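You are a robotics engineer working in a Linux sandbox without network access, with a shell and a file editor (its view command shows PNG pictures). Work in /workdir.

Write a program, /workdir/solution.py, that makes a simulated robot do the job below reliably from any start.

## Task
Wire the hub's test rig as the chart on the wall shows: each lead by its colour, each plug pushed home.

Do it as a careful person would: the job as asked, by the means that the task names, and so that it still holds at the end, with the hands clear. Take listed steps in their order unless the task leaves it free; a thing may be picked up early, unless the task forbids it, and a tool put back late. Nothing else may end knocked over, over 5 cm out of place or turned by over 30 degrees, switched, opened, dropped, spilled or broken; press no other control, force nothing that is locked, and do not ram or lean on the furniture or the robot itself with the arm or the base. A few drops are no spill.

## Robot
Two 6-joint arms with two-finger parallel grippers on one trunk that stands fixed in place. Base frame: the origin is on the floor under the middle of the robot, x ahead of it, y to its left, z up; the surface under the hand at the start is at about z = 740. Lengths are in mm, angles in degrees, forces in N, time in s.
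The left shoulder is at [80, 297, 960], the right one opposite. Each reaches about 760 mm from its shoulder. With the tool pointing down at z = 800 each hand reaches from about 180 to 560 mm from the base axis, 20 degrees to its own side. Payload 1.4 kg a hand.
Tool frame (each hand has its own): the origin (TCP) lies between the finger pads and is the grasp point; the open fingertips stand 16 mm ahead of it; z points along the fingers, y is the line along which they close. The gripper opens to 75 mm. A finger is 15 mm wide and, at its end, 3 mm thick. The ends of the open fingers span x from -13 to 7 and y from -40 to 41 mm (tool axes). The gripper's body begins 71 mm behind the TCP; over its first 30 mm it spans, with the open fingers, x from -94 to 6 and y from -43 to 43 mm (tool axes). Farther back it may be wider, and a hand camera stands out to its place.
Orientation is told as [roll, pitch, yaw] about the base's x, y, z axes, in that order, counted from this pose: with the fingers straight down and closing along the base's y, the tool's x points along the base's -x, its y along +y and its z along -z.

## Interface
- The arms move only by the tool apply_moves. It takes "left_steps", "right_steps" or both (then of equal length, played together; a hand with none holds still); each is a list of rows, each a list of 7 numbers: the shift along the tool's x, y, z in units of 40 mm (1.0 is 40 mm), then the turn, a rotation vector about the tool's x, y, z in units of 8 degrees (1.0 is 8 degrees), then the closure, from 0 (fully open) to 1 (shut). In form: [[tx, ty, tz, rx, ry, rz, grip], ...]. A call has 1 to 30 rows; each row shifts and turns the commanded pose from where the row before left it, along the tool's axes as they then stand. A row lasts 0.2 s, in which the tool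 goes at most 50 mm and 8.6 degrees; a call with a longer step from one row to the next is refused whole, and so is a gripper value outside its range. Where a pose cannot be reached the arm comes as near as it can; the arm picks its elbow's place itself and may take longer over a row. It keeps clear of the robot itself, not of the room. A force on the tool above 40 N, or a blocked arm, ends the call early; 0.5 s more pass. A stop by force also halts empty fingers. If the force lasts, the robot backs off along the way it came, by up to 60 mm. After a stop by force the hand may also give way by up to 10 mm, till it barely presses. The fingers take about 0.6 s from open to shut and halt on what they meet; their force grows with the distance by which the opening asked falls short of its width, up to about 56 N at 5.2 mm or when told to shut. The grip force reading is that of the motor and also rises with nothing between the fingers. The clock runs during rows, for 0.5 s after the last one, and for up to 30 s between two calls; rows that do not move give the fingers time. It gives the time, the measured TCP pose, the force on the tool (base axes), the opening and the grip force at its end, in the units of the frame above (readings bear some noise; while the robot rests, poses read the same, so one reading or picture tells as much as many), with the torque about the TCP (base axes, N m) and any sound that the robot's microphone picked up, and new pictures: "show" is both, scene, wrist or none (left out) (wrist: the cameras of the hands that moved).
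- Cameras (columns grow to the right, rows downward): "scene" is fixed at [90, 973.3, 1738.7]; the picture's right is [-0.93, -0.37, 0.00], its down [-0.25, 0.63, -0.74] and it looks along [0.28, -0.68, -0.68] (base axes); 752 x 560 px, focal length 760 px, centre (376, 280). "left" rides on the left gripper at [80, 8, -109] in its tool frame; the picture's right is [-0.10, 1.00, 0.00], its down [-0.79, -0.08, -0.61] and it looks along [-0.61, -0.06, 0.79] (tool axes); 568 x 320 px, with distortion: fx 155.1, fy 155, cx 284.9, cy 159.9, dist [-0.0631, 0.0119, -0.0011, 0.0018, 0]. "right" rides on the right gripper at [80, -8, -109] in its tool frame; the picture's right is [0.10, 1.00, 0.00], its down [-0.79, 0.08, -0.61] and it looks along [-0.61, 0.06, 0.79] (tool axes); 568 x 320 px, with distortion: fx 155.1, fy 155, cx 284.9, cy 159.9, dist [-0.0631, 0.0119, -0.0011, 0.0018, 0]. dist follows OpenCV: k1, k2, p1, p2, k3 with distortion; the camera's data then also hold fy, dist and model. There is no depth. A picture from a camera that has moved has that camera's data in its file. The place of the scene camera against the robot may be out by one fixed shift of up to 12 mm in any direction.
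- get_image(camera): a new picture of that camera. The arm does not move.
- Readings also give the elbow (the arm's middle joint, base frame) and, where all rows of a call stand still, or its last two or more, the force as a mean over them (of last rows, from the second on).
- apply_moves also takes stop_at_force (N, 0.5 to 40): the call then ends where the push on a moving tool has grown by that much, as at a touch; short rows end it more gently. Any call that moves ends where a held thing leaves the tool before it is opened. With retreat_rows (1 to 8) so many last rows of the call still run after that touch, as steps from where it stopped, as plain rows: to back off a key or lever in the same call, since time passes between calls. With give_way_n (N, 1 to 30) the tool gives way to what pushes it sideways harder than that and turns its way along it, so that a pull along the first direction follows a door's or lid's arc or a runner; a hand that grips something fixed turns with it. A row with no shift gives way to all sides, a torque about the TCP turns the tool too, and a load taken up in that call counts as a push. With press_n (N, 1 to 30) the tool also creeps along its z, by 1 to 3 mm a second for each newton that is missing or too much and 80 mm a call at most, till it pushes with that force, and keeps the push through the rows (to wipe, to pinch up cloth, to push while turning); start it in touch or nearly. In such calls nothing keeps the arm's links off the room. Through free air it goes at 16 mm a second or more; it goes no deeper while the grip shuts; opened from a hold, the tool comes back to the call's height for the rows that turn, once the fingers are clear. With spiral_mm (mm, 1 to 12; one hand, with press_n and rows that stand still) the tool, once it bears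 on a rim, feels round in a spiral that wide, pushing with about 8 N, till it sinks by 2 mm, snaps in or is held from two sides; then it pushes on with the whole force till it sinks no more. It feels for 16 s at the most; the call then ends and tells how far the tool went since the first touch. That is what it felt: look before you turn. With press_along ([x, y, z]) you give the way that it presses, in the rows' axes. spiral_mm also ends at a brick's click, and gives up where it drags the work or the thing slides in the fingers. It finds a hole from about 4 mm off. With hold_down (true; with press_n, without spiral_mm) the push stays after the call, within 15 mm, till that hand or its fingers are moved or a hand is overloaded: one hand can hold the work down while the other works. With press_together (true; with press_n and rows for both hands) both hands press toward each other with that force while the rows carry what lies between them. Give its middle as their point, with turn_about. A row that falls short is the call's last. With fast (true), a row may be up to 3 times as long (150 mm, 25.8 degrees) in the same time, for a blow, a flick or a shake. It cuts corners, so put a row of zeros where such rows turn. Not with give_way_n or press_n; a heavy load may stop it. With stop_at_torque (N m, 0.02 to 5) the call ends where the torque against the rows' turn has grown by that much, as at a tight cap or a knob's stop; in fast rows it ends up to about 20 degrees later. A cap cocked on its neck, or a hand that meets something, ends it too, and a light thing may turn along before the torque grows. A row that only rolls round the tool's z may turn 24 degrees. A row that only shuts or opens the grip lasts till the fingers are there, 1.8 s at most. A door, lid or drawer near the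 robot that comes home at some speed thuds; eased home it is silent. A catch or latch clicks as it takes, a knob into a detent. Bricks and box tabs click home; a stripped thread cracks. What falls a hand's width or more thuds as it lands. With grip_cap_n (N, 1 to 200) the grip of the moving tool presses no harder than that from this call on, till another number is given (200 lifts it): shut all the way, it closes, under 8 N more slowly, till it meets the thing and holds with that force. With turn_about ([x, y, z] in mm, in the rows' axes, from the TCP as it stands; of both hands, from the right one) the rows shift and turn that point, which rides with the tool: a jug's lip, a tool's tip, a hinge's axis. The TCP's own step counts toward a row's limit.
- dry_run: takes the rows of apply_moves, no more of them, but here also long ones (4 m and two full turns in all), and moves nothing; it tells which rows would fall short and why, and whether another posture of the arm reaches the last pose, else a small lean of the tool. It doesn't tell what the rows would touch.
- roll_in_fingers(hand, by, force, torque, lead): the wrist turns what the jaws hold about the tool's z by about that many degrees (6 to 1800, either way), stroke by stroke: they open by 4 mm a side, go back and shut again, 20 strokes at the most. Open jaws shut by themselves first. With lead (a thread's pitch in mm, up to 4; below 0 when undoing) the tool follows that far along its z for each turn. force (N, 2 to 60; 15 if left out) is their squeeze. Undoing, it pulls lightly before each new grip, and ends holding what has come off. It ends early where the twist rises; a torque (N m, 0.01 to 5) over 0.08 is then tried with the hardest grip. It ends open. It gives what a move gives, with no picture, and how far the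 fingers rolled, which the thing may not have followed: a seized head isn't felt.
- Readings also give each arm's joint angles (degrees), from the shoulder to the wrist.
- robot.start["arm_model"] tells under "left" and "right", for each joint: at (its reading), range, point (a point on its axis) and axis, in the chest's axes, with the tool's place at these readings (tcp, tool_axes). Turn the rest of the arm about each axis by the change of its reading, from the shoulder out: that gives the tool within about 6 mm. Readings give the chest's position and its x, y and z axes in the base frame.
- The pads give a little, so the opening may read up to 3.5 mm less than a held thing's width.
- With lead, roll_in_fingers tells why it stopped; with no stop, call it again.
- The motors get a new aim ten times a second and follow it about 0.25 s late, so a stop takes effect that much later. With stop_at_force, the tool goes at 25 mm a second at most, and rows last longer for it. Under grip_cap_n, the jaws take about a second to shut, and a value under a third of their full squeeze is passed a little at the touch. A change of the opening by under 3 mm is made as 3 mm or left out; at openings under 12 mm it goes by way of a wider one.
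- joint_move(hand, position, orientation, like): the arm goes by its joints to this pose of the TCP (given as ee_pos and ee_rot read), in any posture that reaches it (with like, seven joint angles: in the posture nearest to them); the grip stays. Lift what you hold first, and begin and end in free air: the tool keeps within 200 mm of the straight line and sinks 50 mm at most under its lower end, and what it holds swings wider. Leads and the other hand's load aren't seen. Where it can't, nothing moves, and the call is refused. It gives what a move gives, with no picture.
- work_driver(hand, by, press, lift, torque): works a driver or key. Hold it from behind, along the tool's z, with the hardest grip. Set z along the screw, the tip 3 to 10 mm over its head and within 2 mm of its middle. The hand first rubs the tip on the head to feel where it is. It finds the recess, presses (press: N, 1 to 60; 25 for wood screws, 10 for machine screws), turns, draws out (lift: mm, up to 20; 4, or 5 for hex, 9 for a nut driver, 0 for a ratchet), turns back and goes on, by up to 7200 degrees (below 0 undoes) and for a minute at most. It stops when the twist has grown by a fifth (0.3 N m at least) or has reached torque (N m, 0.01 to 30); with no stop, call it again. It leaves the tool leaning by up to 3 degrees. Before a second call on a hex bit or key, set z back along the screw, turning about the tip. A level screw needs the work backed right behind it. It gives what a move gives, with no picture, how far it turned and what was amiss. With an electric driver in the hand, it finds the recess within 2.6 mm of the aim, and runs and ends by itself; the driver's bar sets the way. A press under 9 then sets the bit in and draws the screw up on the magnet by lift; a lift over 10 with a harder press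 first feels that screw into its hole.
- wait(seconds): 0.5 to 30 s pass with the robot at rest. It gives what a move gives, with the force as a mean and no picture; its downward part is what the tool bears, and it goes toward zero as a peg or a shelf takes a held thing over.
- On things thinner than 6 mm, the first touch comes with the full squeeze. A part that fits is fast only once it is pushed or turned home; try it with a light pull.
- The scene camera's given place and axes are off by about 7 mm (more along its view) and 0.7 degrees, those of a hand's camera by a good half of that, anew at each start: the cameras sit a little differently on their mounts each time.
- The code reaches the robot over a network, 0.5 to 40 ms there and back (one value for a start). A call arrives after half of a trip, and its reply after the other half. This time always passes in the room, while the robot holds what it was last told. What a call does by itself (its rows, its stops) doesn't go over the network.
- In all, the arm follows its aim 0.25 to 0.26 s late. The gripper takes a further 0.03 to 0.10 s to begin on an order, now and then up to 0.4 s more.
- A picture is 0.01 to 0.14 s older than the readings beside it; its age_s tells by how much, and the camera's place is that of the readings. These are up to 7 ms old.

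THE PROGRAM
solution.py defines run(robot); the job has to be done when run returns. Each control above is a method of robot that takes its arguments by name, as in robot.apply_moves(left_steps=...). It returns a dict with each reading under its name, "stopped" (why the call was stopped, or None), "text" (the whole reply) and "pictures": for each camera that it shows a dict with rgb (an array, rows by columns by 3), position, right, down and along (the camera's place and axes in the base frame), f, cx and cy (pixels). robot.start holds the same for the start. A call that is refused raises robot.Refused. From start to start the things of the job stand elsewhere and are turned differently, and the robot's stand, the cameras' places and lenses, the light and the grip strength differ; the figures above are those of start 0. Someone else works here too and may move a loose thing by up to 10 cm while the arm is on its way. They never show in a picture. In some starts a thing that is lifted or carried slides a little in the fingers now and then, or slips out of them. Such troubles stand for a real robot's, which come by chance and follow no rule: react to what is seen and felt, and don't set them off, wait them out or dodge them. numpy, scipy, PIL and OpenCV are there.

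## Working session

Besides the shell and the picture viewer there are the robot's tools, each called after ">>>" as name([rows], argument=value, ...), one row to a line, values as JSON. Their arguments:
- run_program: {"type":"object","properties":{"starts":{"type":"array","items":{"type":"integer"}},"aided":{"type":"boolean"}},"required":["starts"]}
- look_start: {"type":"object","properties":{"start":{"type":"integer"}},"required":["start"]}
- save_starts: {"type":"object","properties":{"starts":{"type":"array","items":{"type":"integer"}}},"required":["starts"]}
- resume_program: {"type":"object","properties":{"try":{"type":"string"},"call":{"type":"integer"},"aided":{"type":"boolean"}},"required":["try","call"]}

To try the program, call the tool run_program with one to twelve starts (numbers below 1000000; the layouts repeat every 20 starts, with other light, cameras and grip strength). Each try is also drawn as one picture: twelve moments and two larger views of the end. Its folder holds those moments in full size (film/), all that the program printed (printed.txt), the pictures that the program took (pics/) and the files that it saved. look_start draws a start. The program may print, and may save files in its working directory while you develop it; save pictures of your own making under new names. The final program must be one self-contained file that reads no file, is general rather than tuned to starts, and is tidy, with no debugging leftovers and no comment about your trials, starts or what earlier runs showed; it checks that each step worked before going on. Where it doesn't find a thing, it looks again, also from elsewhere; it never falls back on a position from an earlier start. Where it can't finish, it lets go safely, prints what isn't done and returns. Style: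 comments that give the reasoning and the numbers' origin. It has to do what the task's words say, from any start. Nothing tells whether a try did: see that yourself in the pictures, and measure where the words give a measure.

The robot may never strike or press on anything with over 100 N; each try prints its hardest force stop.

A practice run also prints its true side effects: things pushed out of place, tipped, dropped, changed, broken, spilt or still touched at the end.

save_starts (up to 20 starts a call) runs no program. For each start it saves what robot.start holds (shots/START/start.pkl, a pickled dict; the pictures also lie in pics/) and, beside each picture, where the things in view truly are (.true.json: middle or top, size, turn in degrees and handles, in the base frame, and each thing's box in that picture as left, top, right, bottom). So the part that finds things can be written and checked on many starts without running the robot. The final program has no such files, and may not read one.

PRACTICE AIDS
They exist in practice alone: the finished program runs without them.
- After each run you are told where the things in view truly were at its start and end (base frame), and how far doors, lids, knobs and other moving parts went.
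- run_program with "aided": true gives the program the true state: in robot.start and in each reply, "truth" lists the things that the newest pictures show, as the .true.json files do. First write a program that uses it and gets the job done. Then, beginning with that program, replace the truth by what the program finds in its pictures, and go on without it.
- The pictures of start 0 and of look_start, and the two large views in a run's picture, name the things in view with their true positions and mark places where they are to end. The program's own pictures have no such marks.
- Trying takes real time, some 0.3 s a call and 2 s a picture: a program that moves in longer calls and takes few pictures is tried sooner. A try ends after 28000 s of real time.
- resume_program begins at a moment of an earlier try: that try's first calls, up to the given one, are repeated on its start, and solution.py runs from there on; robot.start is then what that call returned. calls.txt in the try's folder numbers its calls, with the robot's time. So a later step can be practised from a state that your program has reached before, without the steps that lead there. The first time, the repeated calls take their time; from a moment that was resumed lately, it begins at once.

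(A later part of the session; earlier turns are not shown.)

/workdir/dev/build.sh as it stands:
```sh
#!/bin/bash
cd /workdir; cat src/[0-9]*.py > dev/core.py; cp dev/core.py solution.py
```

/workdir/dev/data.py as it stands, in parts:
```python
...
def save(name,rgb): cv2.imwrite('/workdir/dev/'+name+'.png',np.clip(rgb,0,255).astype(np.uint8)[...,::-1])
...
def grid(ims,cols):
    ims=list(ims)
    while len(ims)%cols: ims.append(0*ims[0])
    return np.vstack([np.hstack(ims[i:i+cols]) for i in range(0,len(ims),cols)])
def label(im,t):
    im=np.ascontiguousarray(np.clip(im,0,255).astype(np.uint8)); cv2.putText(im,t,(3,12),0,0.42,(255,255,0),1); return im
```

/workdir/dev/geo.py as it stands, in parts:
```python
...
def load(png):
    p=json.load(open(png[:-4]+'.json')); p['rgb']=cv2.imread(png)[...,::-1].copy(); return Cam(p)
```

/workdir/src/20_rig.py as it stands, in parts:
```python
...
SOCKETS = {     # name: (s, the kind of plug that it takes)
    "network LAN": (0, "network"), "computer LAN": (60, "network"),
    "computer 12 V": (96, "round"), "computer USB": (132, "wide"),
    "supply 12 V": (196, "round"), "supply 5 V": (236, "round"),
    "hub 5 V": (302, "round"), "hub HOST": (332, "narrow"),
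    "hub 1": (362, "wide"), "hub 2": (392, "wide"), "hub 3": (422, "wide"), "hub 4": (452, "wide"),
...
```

```bash
cd /workdir && cat src/50_hand.py src/60_job.py; cat dev/data.py dev/show.py dev/maps.py dev/insp.py; ls runs | tail -30
```

```text
# ------------------------------------------------------------ handling a plug

LEAN = 40.0     # leaning so far, the gripper's body clears the tall boxes and its camera the bench
BODY = -13.2    # where the fingertips' middle takes a plug: on its body, 7 mm clear of the box when it is home
FACE = -1.8     # where a tip that misses its socket comes to rest
CAPTURE = 1.2   # a socket's chamfer takes a tip that lands this far off
SQUASH = 0.9    # in a full grip the opening reads this much less than the width held


def grasp_of(plug, lean=LEAN, station=BODY, reverse=False):
    """The tool's pose in the frame of a lying plug: fingertips on the bench, `station` mm along the plug."""
    sin, cos = np.sin(np.radians(lean)), np.cos(np.radians(lean))
    tool = leaning([-16 * sin, 0, 16 * cos + 6.2 * sin - plug.body[2] / 2], lean)
    return pose(euler(yaw=180 * reverse), (station, 0, 0)) @ tool


def hand_points(gap):
    """Points all over the fingers and the gripper's body, in the tool frame."""
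    pieces = finger_pieces(gap, 4) + finger_pieces(0, 3)
    pieces.append(np.array([(x, y, z) for z in (-71, -101) for x in (-94, 6) for y in (-43, 43)], float))
    parts = np.linspace(0, 1, 7)[:, None, None, None]
    return np.concatenate([(parts * p + (1 - parts) * p[:, None]).reshape(-1, 3) for p in pieces])


def is_clear(tool, gap, seated):
    """Whether the hand can come straight down to this pose without meeting the boxes or the seated plugs."""
    x, y, z = carry(tool, hand_points(gap)).T
    for left, right, _, top, *_ in FRONTS:
        if np.any((x > -3.5) & (-y > left - 4) & (-y < right + 4) & (z < top + 5)):
            return False
    for s, kind in (SOCKETS[name] for name in seated):
        half = np.where(x > -29, PLUGS[kind].body[1] / 2 + 2, 4.5)
        if np.any((x > -42) & (np.abs(y + s) < half) & (z < 7)):
            return False
    return True


def from_hand(view):
    """The same picture with its camera's pose in the tool frame."""
    seen = copy.copy(view)
    seen.T, seen.tool = inverse(view.tool) @ view.T, np.eye(4)
    return seen


class Hole:
    """What is known of where a socket lies as seen from the held plug: a chance for each offset (y, z)."""

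    def __init__(self, spread):
        self.offsets = np.stack(np.meshgrid(*[np.arange(-4, 4.01, 0.25)] * 2), -1).reshape(-1, 2)
        self.chances = (1 + ((self.offsets / spread) ** 2).sum(1) / 4) ** -3

    def taken(self, landing):
        return 0.92 / (1 + np.exp((np.abs(self.offsets - landing).max(1) - CAPTURE) / 0.15))

    def chance(self, landing):
        return self.chances @ self.taken(landing) / self.chances.sum()

    def best(self):
        return max(self.offsets, key=self.chance)

    def missed(self, landing):
        self.chances = self.chances * (1 - self.taken(landing))


class Hand(Arm):
    """An arm that can take a plug, push it into a socket or lay it down."""

    overshoot = 0.0   # how far beyond its stance the tool has to be sent; learnt as it goes
    droop = 0.07

    def take(self, goal, opening, height):
        """Come down on a thing of this height and shut the fingers. Returns a picture, or None if they stay too high.

        The fingers open only just above the thing, so that they part the cords hanging over it.
        """
        self.opening = 2
        self.travel(shift(z=height + 14) @ goal)
        self.look('above')
        self.move(shift(z=height + 4) @ goal, step=12)
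        self.grip(opening)
        for depth in (1.0, 3.5):
            self.move(shift(z=-depth) @ goal, step=3.5)
            high = self.look('down').tool[2, 3] - goal[2, 3]
            log('down', nudge_of(inverse(goal) @ self.tool())[3:], self.tool()[:3, 3] - goal[:3, 3], self.force())   #DBG
            if high < 1.0:
                break
        if high > 2.2:
            return None
        self.grip(0)
        return self.look('shut')

    def let_go(self, width):
        """Open the fingers a little and draw them out upwards."""
        self.grip(width + 8)
        here = self.tool(self.bound_for)
        self.move(here @ shift(z=-12), step=12)
        self.move(shift(z=20) @ here @ shift(z=-25))

    def lay_down(self, goal, width):
        self.travel(shift(z=14) @ goal, min(10, goal[2, 3] + 40), step=30)
        self.look('lay')
        self.move(goal, step=5)
        self.go()
        self.let_go(width + 4)

    def landing(self, q, tip, x):
        """The posture in which a swing of the wrist alone brings the tip to the plane x, and where it meets it."""
        for _ in range(3):
            q = q + self.WRIST_PITCH * (x - carry(self.tool(q), tip)[0]) / self.rates(q, tip)[0, 3]
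        return q, carry(self.tool(q), tip)

    def stand_off(self, target, tip):
        """Come down to 6 mm before `target`, so that a swing of the wrist will land the tool there.

        The shoulder sticks and slips by millimetres, so it makes one steady
        move, repeated if it ends too far out. The rest is left to aim().
        """
        spot = carry(target, tip)
        stance = self.tool(self.landing(self.angles_for(target), tip, spot[0] - 6)[0])
        for again in range(3):
            if again:
                self.move(stance @ shift(z=-14))
            self.move(stance @ shift(z=self.overshoot - 5), step=15)
            self.move(stance @ shift(z=self.overshoot), step=3)
            view = self.look('standoff')
            short = carry(inverse(view.tool), stance[:3, 3])[2]
            self.overshoot += 0.5 * np.clip(short, -2, 2)
            log('short', short, self.overshoot)   #DBG
            if abs(short) < 1.3:
                break
        return view

    def aim(self, spot, tip):
        """Step the elbow and the wrist's yaw until the swing lands on the spot. Returns the miss that is left."""
        for k in range(4):
            q = self.angles()
            touch, lands = self.landing(q, tip, spot[0])
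            miss, rates = spot - lands, self.rates(touch, tip)
            log('miss', miss[1:])   #DBG
            if np.abs(miss).max() < 0.35 + 0.1 * k:
                break
            step = np.r_[0, 0, np.linalg.solve(rates[:, 2:5], miss), 0]
            if abs(step[2]) > 3:   # more would tilt the plug by as many degrees
                break
            if abs(step[2]) < 0.45:
                step = np.r_[0, 0, 0, 0, np.linalg.solve(rates[:2, 3:5], miss[:2])[1], 0]
            else:
                step[3] += (self.landing(touch, tip, spot[0] - 6)[0] - q)[3]
            command = self.commanded()
            moved = np.abs(step) > 0.08
            stuck = np.sign(step) * (command - q) + 0.06 if k else 0   # it has not moved under this lead yet
            command[moved] = (q + 0.85 * step + np.sign(step) * np.maximum(0.8 * self.LAG, stuck))[moved]
            self.send(command, 5)
            self.go()
        return miss

    def pressing(self, q, tip, force):
        """The command that, in posture q, pushes the tip straight ahead with this force, friction overcome."""
        ahead = self.angles_for(shift(1) @ self.tool(q), q) - q
        friction = self.LAG * np.clip(ahead / 0.03, -1, 1) * np.clip(force / 8, -1, 1)
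        return q + self.lead(q, tip, (force, 0, -self.droop * force)) + friction

    def plug_in(self, kind, held, socket, sure):
        """Push the held plug home. `held` is its pose in the tool frame, `sure` whether that is well known."""
        plug = PLUGS[kind]
        mouth = shift(y=-SOCKETS[socket][0])
        self.droop = np.random.choice([0, 0.07, 0.14]); log('TRY', socket.replace(' ', '_'), kind, self.droop)   #DBG

        def target(offset=(0, 0), x=FACE):
            return mouth @ shift(x - plug.tip[0], *offset) @ inverse(held)

        def feel(tag):
            view = self.look(tag)
            log(tag, nudge_of(inverse(mouth) @ view.tool @ held @ shift(plug.tip[0])), 'F', self.force(), self.gap(), self.heard)   #DBG
            return carry(inverse(mouth) @ view.tool, tip)

        tip = carry(held, [plug.tip[0], 0, 0])
        self.travel(shift(-16, 0, 20) @ target(), step=35)
        self.look('far')
        view = self.stand_off(target(), tip)
        if abs(self.gap() + SQUASH - plug.body[1]) > 0.9:
            return False
        seen = fit_plug([from_hand(view)], plug, held, near(held, [2, 0.5, 2.5, 0.5, 5, 1]))[0]
        slid = nudge_of(inverse(held) @ seen)
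        log('slid', slid, carry(inverse(held) @ seen, [plug.tip[0], 0, 0])[2])   #DBG
        if abs(slid[4]) > 14 or abs(slid[2]) > 4:
            return False
        sure = sure and abs(slid[2]) < 1.8 and abs(slid[4]) < 6
        held = held @ nudge(slid * ([0, 0.6, 0.35, 0, 0.25, 0.5] if sure else 1))
        tip = carry(held, [plug.tip[0], 0, 0])
        hole, face = Hole((0.5, 0.6 if sure else 1.0)), FACE
        for attempt in range(7):
            offset = hole.best()
            spot = carry(mouth, [face + 0.2, *offset])
            if np.abs(self.aim(spot, tip)).max() > 1.0:
                self.move(self.tool() @ shift(z=-14))
                self.stand_off(target(offset, face), tip)
                self.aim(spot, tip)
            # The touch: the wrist swings on until it would press with 2.5 N.
            start, command = self.angles(), self.commanded()
            touch = self.landing(start, tip, face)[0]
            command[3:] = start[3:]
            command[3] = touch[3] + self.lead(touch, tip, (2.5, 0, 0))[3] + self.LAG[3] * np.sign(touch[3] - start[3])
            self.heard = ""
            self.send(command, 5)
            first = feel('touch')
            if not -6 < first[0] < 2.5:
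                return False
            if hole.chance(first[1:]) > 0.4 * hole.chance(offset):
                # A push of 12 N leaves a tip that the chamfer has taken about a millimetre deeper.
                self.send(self.pressing(self.angles(), tip, 12), 22)
                self.pause()
                self.send(command, 45)
                second = feel('probe')
                if second[0] - first[0] > 0.55 or second[0] > 0.8:
                    return self.push_home(tip, target(offset, plug.tip[0]), feel)
                hole.missed(second[1:])
                face = np.clip(second[0], -4.5, 0.5)
            q = self.angles()
            back = self.landing(q, tip, first[0] - 6)[0]
            self.send(back + self.LAG * np.sign(back - q), 6)
            self.look('back')
        return False

    def push_home(self, tip, home, feel):
        """Push until the catch snaps, which takes up to 20 N.

        The command runs some 200 mm ahead of the soft arm for that. It comes
        back within the same call, or the arm would be taken to be blocked.
        """
        for force in (22, 27):
            q = self.angles_for(shift(0.6 * (home[0, 3] - self.tool()[0, 3])) @ self.tool(), self.angles())
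            self.send(self.pressing(q, tip, force), 25)
            self.pause(2)
            self.send(self.pressing(q, tip, 1.5), 45)
            place = feel('push')
            if "snap" in self.heard:
                return True
            if abs(place[2]) > 3.5 or self.tool()[0, 3] > home[0, 3] + 2:   # the plug has given way in the fingers
                break
        return False

    def withdraw(self):
        """Draw a plug that did not go home out of its socket again."""
        q = self.angles()
        self.send(self.pressing(q, np.zeros(3), -6), 15)
        self.bound_for = q
        self.move(shift(-28) @ self.tool(), step=25)


# -------------------------------------------------------------------- the job

CHART = {"orange": ("network LAN", "computer LAN"), "black": ("computer 12 V", "supply 12 V"),
         "grey": ("computer USB", "hub HOST"), "white": ("supply 5 V", "hub 5 V"),
         "green": ("hub 2", "tester A"), "red": ("hub 1", "tester C"),
         "purple": ("hub 4", "tester B"), "blue": ("hub 3", "tester D")}


class Job:
    def __init__(self, robot):
        self.robot, finder = robot, RigFinder()
        scene = View(robot.start["pictures"]["scene"])
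        rig = finder.discover(scene, scene.told)
        rig = shift(rig[0, 3], rig[1, 3], BENCH_HEIGHT - BENCH)
        self.left, self.right = (Hand(robot, side, finder, rig) for side in ("left", "right"))
        self.active = self.right
        self.done = set()

    def park(self, hand):
        side = 1 if hand is self.left else -1
        hand.travel(inverse(hand.rig_pose()) @ leaning([300, side * 480, 1000], 10, side * 30), 90)

    def use(self, hand):
        if hand is not self.active:
            self.park(self.active)
            self.active = hand
        return hand

    def survey(self, hand):
        places = (200, 330, 100, 20) if hand is self.left else (400, 300, 520, 620)
        poses = [leaning([x, -s, z], lean, yaw) for s, x, z, lean, yaw in
                 zip(places, (-140, -110, -110, -140), (120, 80, 130, 70), (25, 35, 15, 35), (0, -15, 10, 0))]
        groups = []
        for opening, goals in ((75, poses), (20, poses[2::-1])):
            hand.grip(opening)
            groups.append([])
            for goal in goals:
                hand.move(goal)
                groups[-1].append(hand.look('survey'))
        hand.find_fingers(groups)

    def scan(self, hand, places):
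        views = []
        hand.opening = 10
        for x, s, lean in places:
            goal = leaning([x, -s, 40], lean)
            for _ in range(20):
                if hand.reaches(goal):
                    break
                goal = shift(y=20 if hand is self.left else -20) @ goal
            hand.travel(goal)
            views.append(hand.look('scan'))
        return views

    def spot(self, views, colour):
        kinds = sorted({SOCKETS[name][1] for name in CHART[colour]})
        return [s for s in spot_plugs(colour_share(bench_map(views)[0], colour), kinds) if s[0] > 0.5]

    def work(self):
        views = []
        for hand, places in ((self.left, (280, 120, -20)), (self.right, (370, 520, 670))):
            self.survey(self.use(hand))
            views += self.scan(hand, [(-160, s, 10) for s in places] + [(-60, s, 25) for s in places[::-1]])
        known = {colour: sorted(self.spot(views, colour)[:2], key=lambda s: -s[2][1, 3]) for colour in CHART}
        for colour in list(CHART)[::-1]:
            ends = list(zip(CHART[colour], known[colour]))
            log('LEAD', colour, [nudge_of(e[1][2])[[0, 1, 5]] for e in ends])   #DBG
            for socket, (_, _, T) in sorted(ends, key=lambda e: abs(SOCKETS[e[0]][0] + e[1][2][1, 3])):
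                kind, s = SOCKETS[socket][1], SOCKETS[socket][0]
                plug = PLUGS[kind]
                hand = self.use(self.left if self.left.rig[1, 3] - (s - T[1, 3]) / 2 > 0 else self.right)
                views = self.scan(hand, [(-160, -T[1, 3] - 60, 10), (-160, -T[1, 3] + 60, 10), (-60, -T[1, 3] + 60, 25), (-60, -T[1, 3] - 60, 25)])
                spots = self.spot(views, colour)[:2 - len(self.done & set(CHART[colour]))]
                log('PLUG', socket, hand.side, [(s[0], nudge_of(s[2])[[0, 1, 5]]) for s in spots], truth(colour))   #DBG
                if not spots:
                    continue
                T = min(spots, key=lambda s: np.linalg.norm(s[2][:3, 3] - T[:3, 3]))[2]
                views = []
                for side in (40, -40):
                    goal = leaning([min(T[0, 3] + 50, -50), T[1, 3] + side, 20], 25)
                    if hand.reaches(goal):
                        hand.move(goal)
                        views.append(hand.look('hover'))
                if not views:
                    log('NOVIEW')   #DBG
                    continue
                T, rest = fit_lying(views, plug, T)
                log('fit', nudge_of(T)[[0, 1, 5]], rest)   #DBG
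                if not hand.reaches(T @ grasp_of(plug), shift(y=-s) @ grasp_of(plug)) or abs(heading(T)) > 100:
                    log('UNREACHABLE')   #DBG
                    continue
                held = hand.take(kind, T)
                if held is not None and hand.plug_in(kind, held, socket):
                    self.done.add(socket)
                    log('DONE', socket)   #DBG
        self.park(self.active)


def run(robot):
    robot = record(robot)   #DBG
    job = Job(robot)
    job.work()
    print(len(job.done))
import sys,pickle,json,glob,os; sys.path.insert(0,'/workdir/dev')
import numpy as np, cv2
import core as C
np.set_printoptions(precision=2,suppress=True,linewidth=190)
def notes(run):
    f=open(f'/workdir/runs/{run}/notes.pkl','rb'); out=[]
    try:
        while True: out.append(pickle.load(f))
    except (EOFError,pickle.UnpicklingError): pass
    return out
def files(run): return sorted((f for f in glob.glob(f'/workdir/runs/{run}/pics/*.png') if 'scene' not in f and int(os.path.basename(f).split('_')[0])>0),key=lambda f:int(os.path.basename(f).split('_')[0]))
def views(run,tags=None,lo=0,hi=1e9):
    N=notes(run); Fs=files(run); out=[]
    for k,f in zip(N,Fs):
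        if (tags is None or k['tag'] in tags) and lo<=k['n']<=hi:
            p=json.load(open(f[:-3]+'json')); p['rgb']=cv2.imread(f)[...,::-1]
            v=C.View(p); v.__dict__.update(k); out.append(v)
    return out
def save(name,rgb): cv2.imwrite('/workdir/dev/'+name+'.png',np.clip(rgb,0,255).astype(np.uint8)[...,::-1])
def crop(v,P,w=84,h=56,sc=3.4,img=None):
    u=v.project(P); return cv2.resize(cv2.getRectSubPix(v.rgb if img is None else img,(w,h),tuple(map(float,u)))[::-1,::-1],None,fx=sc,fy=sc,interpolation=cv2.INTER_CUBIC)
def grid(ims,cols):
    ims=list(ims)
    while len(ims)%cols: ims.append(0*ims[0])
    return np.vstack([np.hstack(ims[i:i+cols]) for i in range(0,len(ims),cols)])
def label(im,t):
    im=np.ascontiguousarray(np.clip(im,0,255).astype(np.uint8)); cv2.putText(im,t,(3,12),0,0.42,(255,255,0),1); return im
from data import *
# show.py batch w,h,scale cols start:n start:n-m[:tag] ...   (crops round the fingertips)
w,h,sc=(float(x) for x in sys.argv[2].split(',')); ims=[]
for a in sys.argv[4:]:
    s,n,*t=a.split(':'); run=f'{sys.argv[1]}_start{s}'
    if '-' in n: V=views(run,t[0].split(',') if t else None,*map(int,n.split('-')))
    else: V=views(run,t[0].split(',') if t else None,int(n),int(n)+12)[:1]
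    ims+=[label(crop(v,C.carry(v.tool,[0,0,12]),int(w),int(h),sc),f'{s}:{v.n} {v.tag}') for v in V]
save('a',grid(ims,int(sys.argv[3])))
from data import *
# maps.py batch start... : the bench map of every scan group
def groups(run):
    V=views(run,['scan']); G=[]
    for v in V:
        if G and v.n-G[-1][-1].n<=2: G[-1].append(v)
        else: G.append([v])
    return G
ims=[]
for s in sys.argv[2:]:
    for g in groups(f'{sys.argv[1]}_start{s}')[2:]:
        m,w=C.bench_map(g); im=np.clip(np.exp(m)*140,0,255).astype(np.uint8).copy()
        for n,(at,kind) in C.SOCKETS.items(): cv2.circle(im,(int(62+at),2),3,(255,0,255),-1)
        c=int(np.clip(62-np.mean([v.tool[1,3] for v in g]),210,790-210))
        ims.append(label(cv2.resize(im[:270,c-210:c+210],None,fx=.85,fy=.85),f'{s}:{g[0].n}'))
save('a',grid(ims,4))
from data import *
np.set_printoptions(precision=1)
F=C.RigFinder()
def mouth_seen(v,name):
    s,kind=C.SOCKETS[name]; plane,drawing=F._scale(0.6)
    w,h=np.array(C.MOUTHS[kind])/2+3.5
    u0,u1=int((s-w-C.STRIP[0])/.6),int((s+w-C.STRIP[0])/.6)+2; v0,v1=int((C.STRIP[3]-h)/.6),int((C.STRIP[3]+h)/.6)+2
    px=v.project(plane[v0-1:v1+1,u0-1:u1+1])
    if not v.inside(px).all() or v.sample(C.hand_mask(v),px).max()>.1: return np.nan
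    return cv2.matchTemplate(v.sample(v.grey,px),drawing[v0:v1,u0:u1],cv2.TM_CCOEFF_NORMED).max()
for run,lo,hi,names in (('015_start4',850,900,list(C.SOCKETS)[:6]),('015_start1',860,880,list(C.SOCKETS)[:6]),('015_start4',555,570,list(C.SOCKETS)[6:]),('015_start7',545,556,list(C.SOCKETS)[6:]),('015_start1',438,450,list(C.SOCKETS)[6:])):
    V=views(run,['scan','hover'],lo,hi)
    if not V: V=views(run,['scan'],lo-60,hi)[-4:]
    print(run,[v.n for v in V])
    for n in names:
        s,kind=C.SOCKETS[n]; home=C.shift(-.3,-s,0); W=[v for v in V if np.linalg.norm(v.T[:3,3]-home[:3,3])<290]
        X,cov,P=C.fit_plug(W,C.PLUGS[kind],home,C.near(home,[4,1,1,2,4,4])) if W else (home,np.eye(6),[])
        print('  %-14s'%n,np.array([mouth_seen(v,n) for v in W]),C.nudge_of(C.inverse(home)@X),np.sqrt(cov.diagonal())[[0,4,5]])
005_start17
006_start0
006_start11
006_start16
006_start2
006_start6
006_start9
007_start10
008_start10
009_start0
010_start0
011_start0
012_start0
013_start0
014_start1
014_start11
014_start13
014_start16
014_start3
014_start4
014_start5
014_start7
015_start1
015_start3
015_start4
015_start7
016_start1
016_start3
016_start4
016_start7
```

```bash
cd /workdir && ls runs/016_start1 runs/015_start1 | head -40; head -c 1500 runs/016_start1/out.txt; ls shots | head -30; cat dev/mos.py dev/t1.py
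```

```text
runs/015_start1:
calls.txt
film
film.png
notes.pkl
out.txt
pics
printed.txt
solution.py

runs/016_start1:
D.pkl
calls.txt
film
film.png
notes.pkl
out.txt
pics
printed.txt
solution.py
tick
2 travel 6.60 1.87
3 look 3.21
7 e [-0.2   1.81  0.37] dq [-0.74  1.48  0.5 ] cmd-q [-0.22  0.7  -0.65 -0.14  0.29 -0.31]
8 e [1.45 0.83 1.47] dq [-0.54  0.65  0.34] cmd-q [-0.29  0.66 -0.57  0.63  0.35 -0.29]
9 e [1.35 0.13 1.72] dq [-0.89  1.29  0.13] cmd-q [-0.17  0.6  -0.8   0.82  0.72 -0.21]
10 e [ 0.46 -0.51  0.34] dq [-0.02 -0.1  -0.11] cmd-q [-0.17  0.62 -0.84  0.82  0.58 -0.25]
11 e [-0.86  0.07 -0.7 ] dq [ 0.1   0.04 -0.04] cmd-q [-0.15  0.62 -0.69 -0.52 -0.24 -0.29]
12 e [ 2.65 -0.73  2.54] dq [-0.73  0.63 -0.02] cmd-q [-0.11  0.5   0.32  0.15 -0.16 -0.11]
13 e [ 0.02 -0.06  0.43] dq [-0.41  0.74 -0.02] cmd-q [-0.14  0.47 -0.79  0.5  -0.21 -0.1 ]
14 e [-1.61  0.12 -1.11] dq [-0.01  0.44 -0.08] cmd-q [-0.15  0.48 -0.83  0.97 -0.3  -0.17]
15 e [-0.06 -0.31  0.05] dq [-0.08  0.15 -0.09] cmd-q [-0.13  0.45 -0.73  0.74 -0.19 -0.13]
16 time 8 6.90 8.04
17 SEEN [-0.32 -0.75 -0.11] 0.97
21 e [0.62 0.14 1.97] dq [-1.93  3.38  0.09] cmd-q [-0.17  0.44 -0.29 -0.8  -0.39 -0.33]
22 e [ 0.39 -0.58  0.28] dq [-0.01 -0.1  -0.13] cmd-q [-0.16  0.46 -0.29  0.36  0.16 -0.31]
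23 e [-1.42  0.72 -0.75] dq [-0.22  0.78  0.1 ] cmd-q [-0.25  0.35  0.08 -0.62 -0.37 -0.35]
24 e [-0.62 -1.36 -0.45] dq [ 0.    0.09 -0.43] cmd-q [-0.12  0.4  -0.41  0.56  0.04 -0.05]
25 e [-0.07 -0.06  0.03] dq [-0.08  0.16 -0.02] cmd-q [-0.12  0.39 -0.46  0.65 -0.33 -0.05]
25 time 4 3.40 4.32
26 SEEN [-0.31 -0.13  0.02] 1.30
30 e [2.24 0.61 1.35] dq [ 0.32 -1.14  0.34] cmd-q [-0.32  0.9  -0.72 -0.81 -0.48 -0.320
1
10
11
12
13
14
15
16
17
18
19
2
3
4
5
6
7
8
9
from data import *
def top(v,xs,ys):
    X,Y=np.meshgrid(xs,ys,indexing='ij'); P=np.stack([X,Y,0*X+C.BENCH+4],-1); uv=v.project(P)
    m=np.zeros(v.grey.shape,np.uint8)
    for pc in C.finger_pieces(v.gap,4): cv2.fillConvexPoly(m,cv2.convexHull(v.project(C.carry(v.tool,pc)).astype(np.int32)),1)
    m=cv2.dilate(m,np.ones((7,7)))
    ok=v.inside(uv,3)&(v.sample(m.astype(np.float32),uv)<.1)
    area=np.abs(np.cross(np.gradient(uv,axis=0),np.gradient(uv,axis=1)))
    im=np.log(v.sample(v.rgb,uv)+8)
    small=im[::4,::4].copy(); small[~ok[::4,::4]]=np.median(im[ok],0)
    bg=cv2.resize(cv2.medianBlur((small*45).astype(np.uint8),21).astype(np.float32),im.shape[1::-1])/45
    return im-C.blur(bg,6),ok*area
if __name__=='__main__':
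  out=[]
  for st in sys.argv[1:]:
    V=views(f'014_start{st}',['scan']); xs=np.arange(0,-260,-1.); ys=np.arange(90,-740,-1.)
    S=0;W=0
    for v in V:
        im,w=top(v,xs,ys); w=w**3; S=S+im*w[...,None]; W=W+w
    M=S/(W[...,None]+1e-9); out.append(np.hstack([np.exp(M)*140,np.repeat(128+(M[...,2]-M[...,0])[...,None]*600,3,2)]))
  save('a',np.vstack(out))
from data import *
import time
D=pickle.load(open('maps.pkl','rb')); ims=[]
KINDS={'orange':['network'],'black':['round'],'white':['round']}
for st,(M,W) in D.items():
    im=np.clip(np.exp(M)*150,0,255).astype(np.uint8).copy(); t=time.time(); s=''
    for c in ('black','orange','grey','white','green','red','purple','blue'):
        sh=C.colour_share(M,c).astype(np.float32); sp=C.spot_plugs(sh,KINDS.get(c,['wide','narrow']))
        s+=f' {c}:'+','.join(f'{x[0]:.2f}{x[1][0]}' for x in sp[:4])
        for sc,k,T in sp[:2]:
            p=C.PLUGS[k]; q=C.carry(T,[(0,p.body[1]/2,0),(8,0,0),(0,-p.body[1]/2,0),(-25.5,-p.body[1]/2,0),(-25.5,p.body[1]/2,0)])
            cv2.polylines(im,[np.round(np.c_[110-q[:,1],-4-q[:,0]]*16).astype(np.int32)],True,(255,255,0),1,cv2.LINE_AA,4)
    print(st,round(time.time()-t,1),s); ims.append(im[:260,20:])
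save('a',grid(ims,2))
```

View /workdir/start0/pics/000_scene.png

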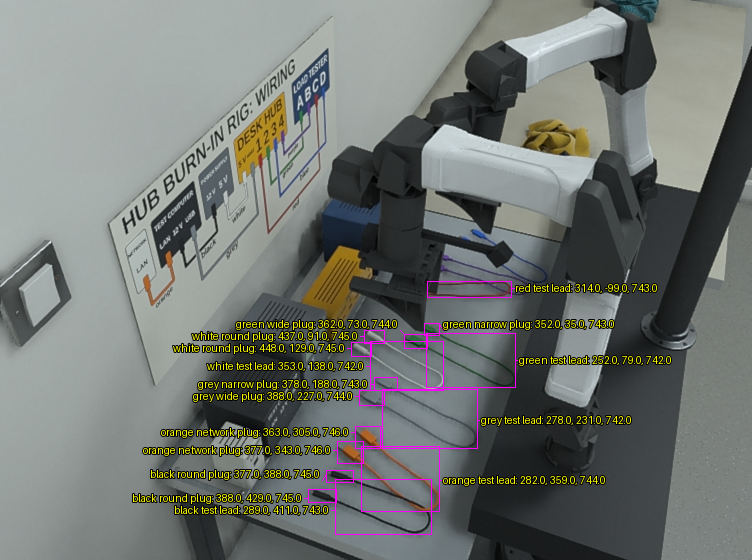

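```bash
cd /workdir/dev && ./build.sh; cat > t2.py <<'E'
from data import *
D=pickle.load(open('maps.pkl','rb')); ims=[]
for st,(M,W) in D.items():
    im=np.clip(np.exp(M)*150,0,255).astype(np.uint8).copy()
    for n,(at,kind) in C.SOCKETS.items(): cv2.circle(im,(int(110+at),2),3,(255,0,255),-1)
    ims.append(label(im[:320,20:],str(st)))
save('a',grid(ims,2))
E
python t2.py
```

```text
(no output)
```

View /workdir/dev/a.png

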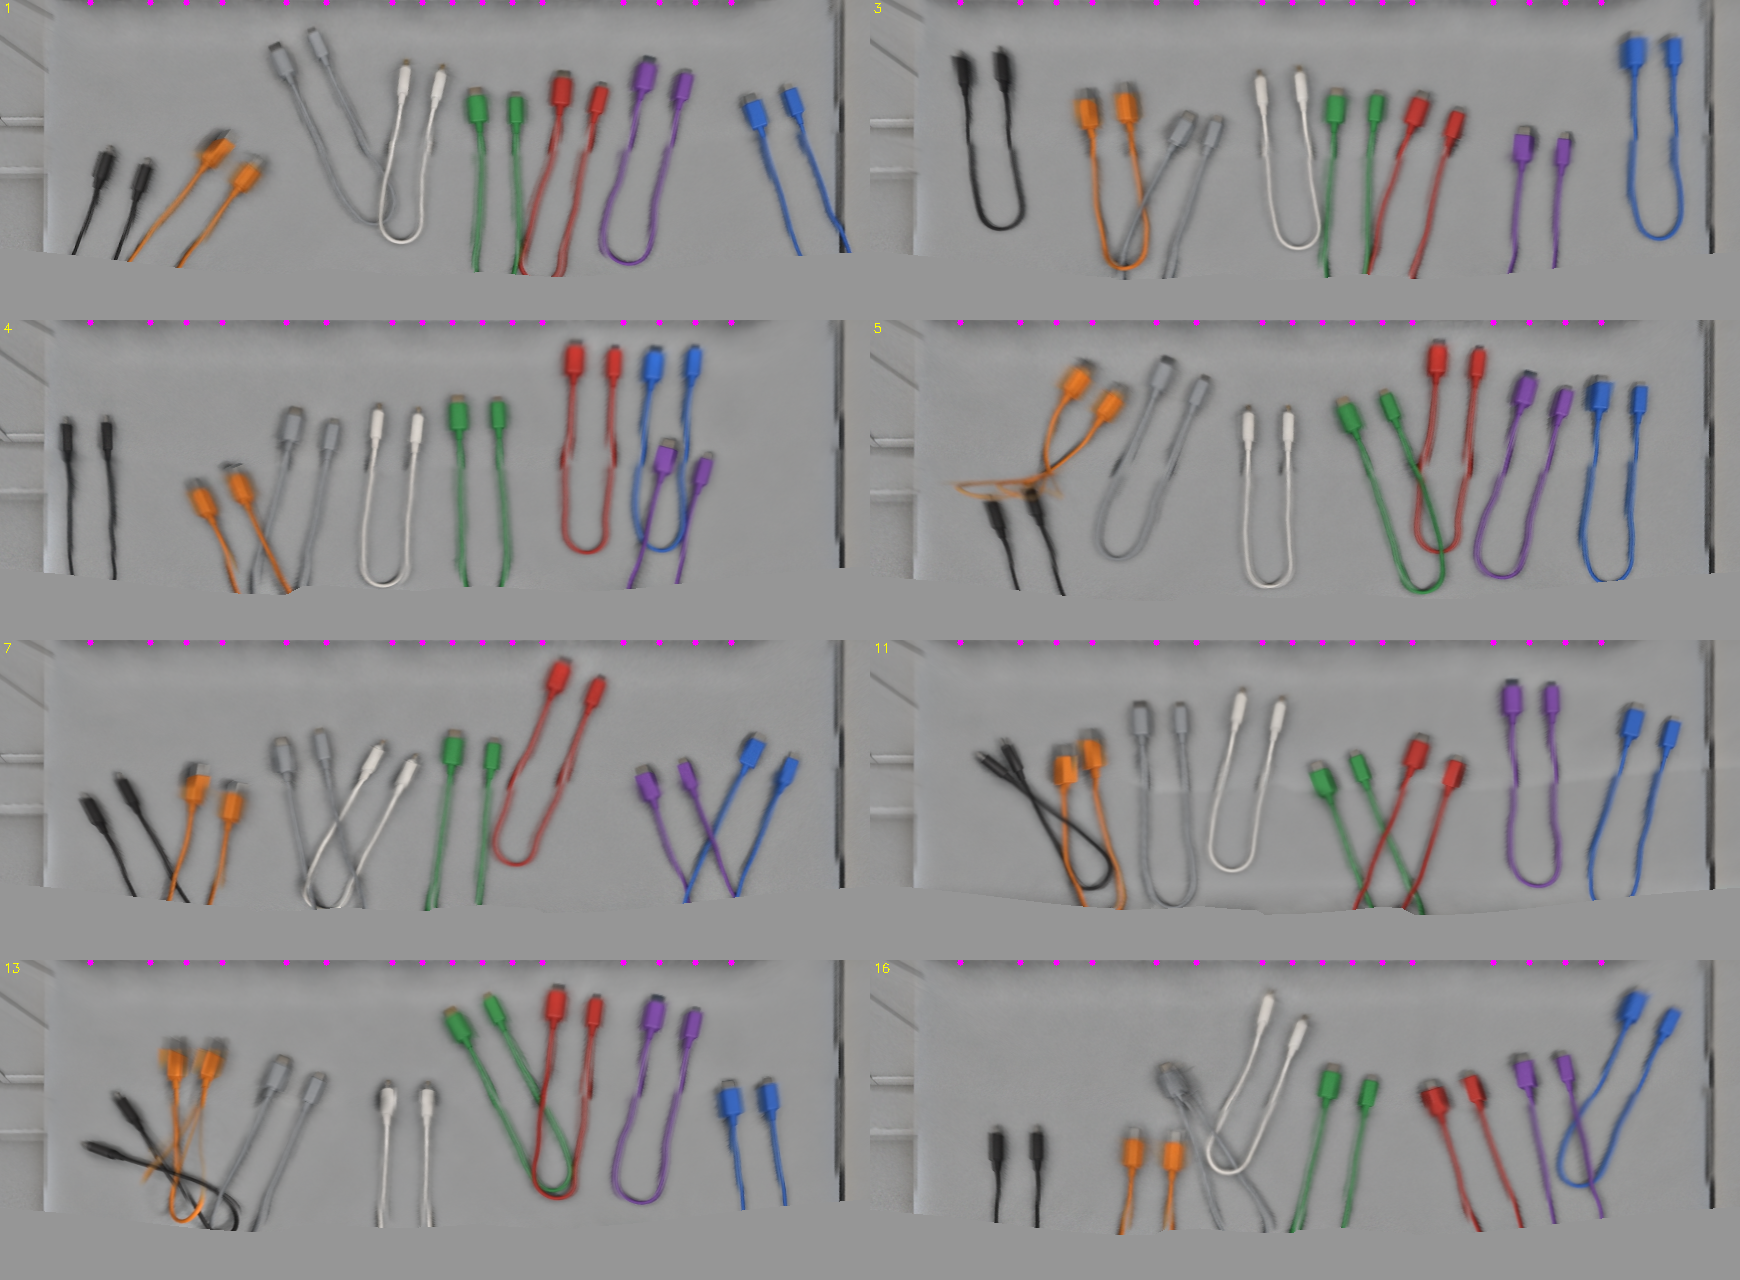

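```bash
cd /workdir && grep -h -o "heard[^,;]*" runs/015_start*/out.txt | sort | uniq -c | sort -rn | head; tail -5 runs/015_start1/calls.txt | cut -c1-300; python - <<'E'
import pickle
s=pickle.load(open('/workdir/shots/0/start.pkl','rb'))
print(s['arm_model']['left']['range'], s['arm_model']['left']['at'], [k for k in s])
E
awk '{print $2}' runs/015_start1/out.txt | sort | uniq -c | sort -rn | head -20; grep -h -i "snap\|click\|thud\|pop" runs/015_start*/out.txt | sed 's/.*F \[[^]]*\]//' | cut -c1-140 | sed 's/[0-9.]\+//g' | sort | uniq -c | sort -rn | head
```

```text
      2 heard: snap stopped in row 18 (left hand): the arm was blocked
      2 heard: snap stopped in row 17 (left hand): the arm was blocked
      1 heard: snap stopped in row 18 (right hand): the arm was blocked
870 1540.0 s apply_moves
871 1540.1 s get_image
872 1541.1 s apply_moves
873 1541.2 s get_image
874 1544.8 s apply_moves
[[-148.0, 173.0], [-88.0, 118.0], [0.0, 0.0], [2.0, 175.0], [-88.0, 88.0], [2.0, 178.0], [-118.0, 118.0]] [7.29, 2.54, 0.0, 90.39, 86.75, 89.17, 7.3] ['stopped', 'text', 'time', 'left_ee_pos', 'left_ee_rot', 'left_wrist_force', 'left_wrist_torque', 'left_opening', 'left_grip_force', 'left_joint angles', 'left_elbow', 'right_ee_pos', 'right_ee_rot', 'right_wrist_force', 'right_wrist_torque', 'right_opening', 'right_grip_force', 'right_joint angles', 'right_elbow', 'chest position', 'chest axes', 'pictures', 'arm_model']
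    152 wobble
     44 seen
     22 TRY
     22 3N
     22 10N
     18 22N
     16 fit
     16 down
     16 PLUG
     14 shut
     12 held
     11 rest
     11 DONE
      8 LEAD
      8 28N
      6 halt
      2 UNREACHABLE
     80   snap
      4  halt left (heard: snap stopped in row  (left hand): the arm was blocked; the commanded pose is now the measured one)
      1  halt right (heard: snap stopped in row  (right hand): the arm was blocked; the commanded pose is now the measured one)
```

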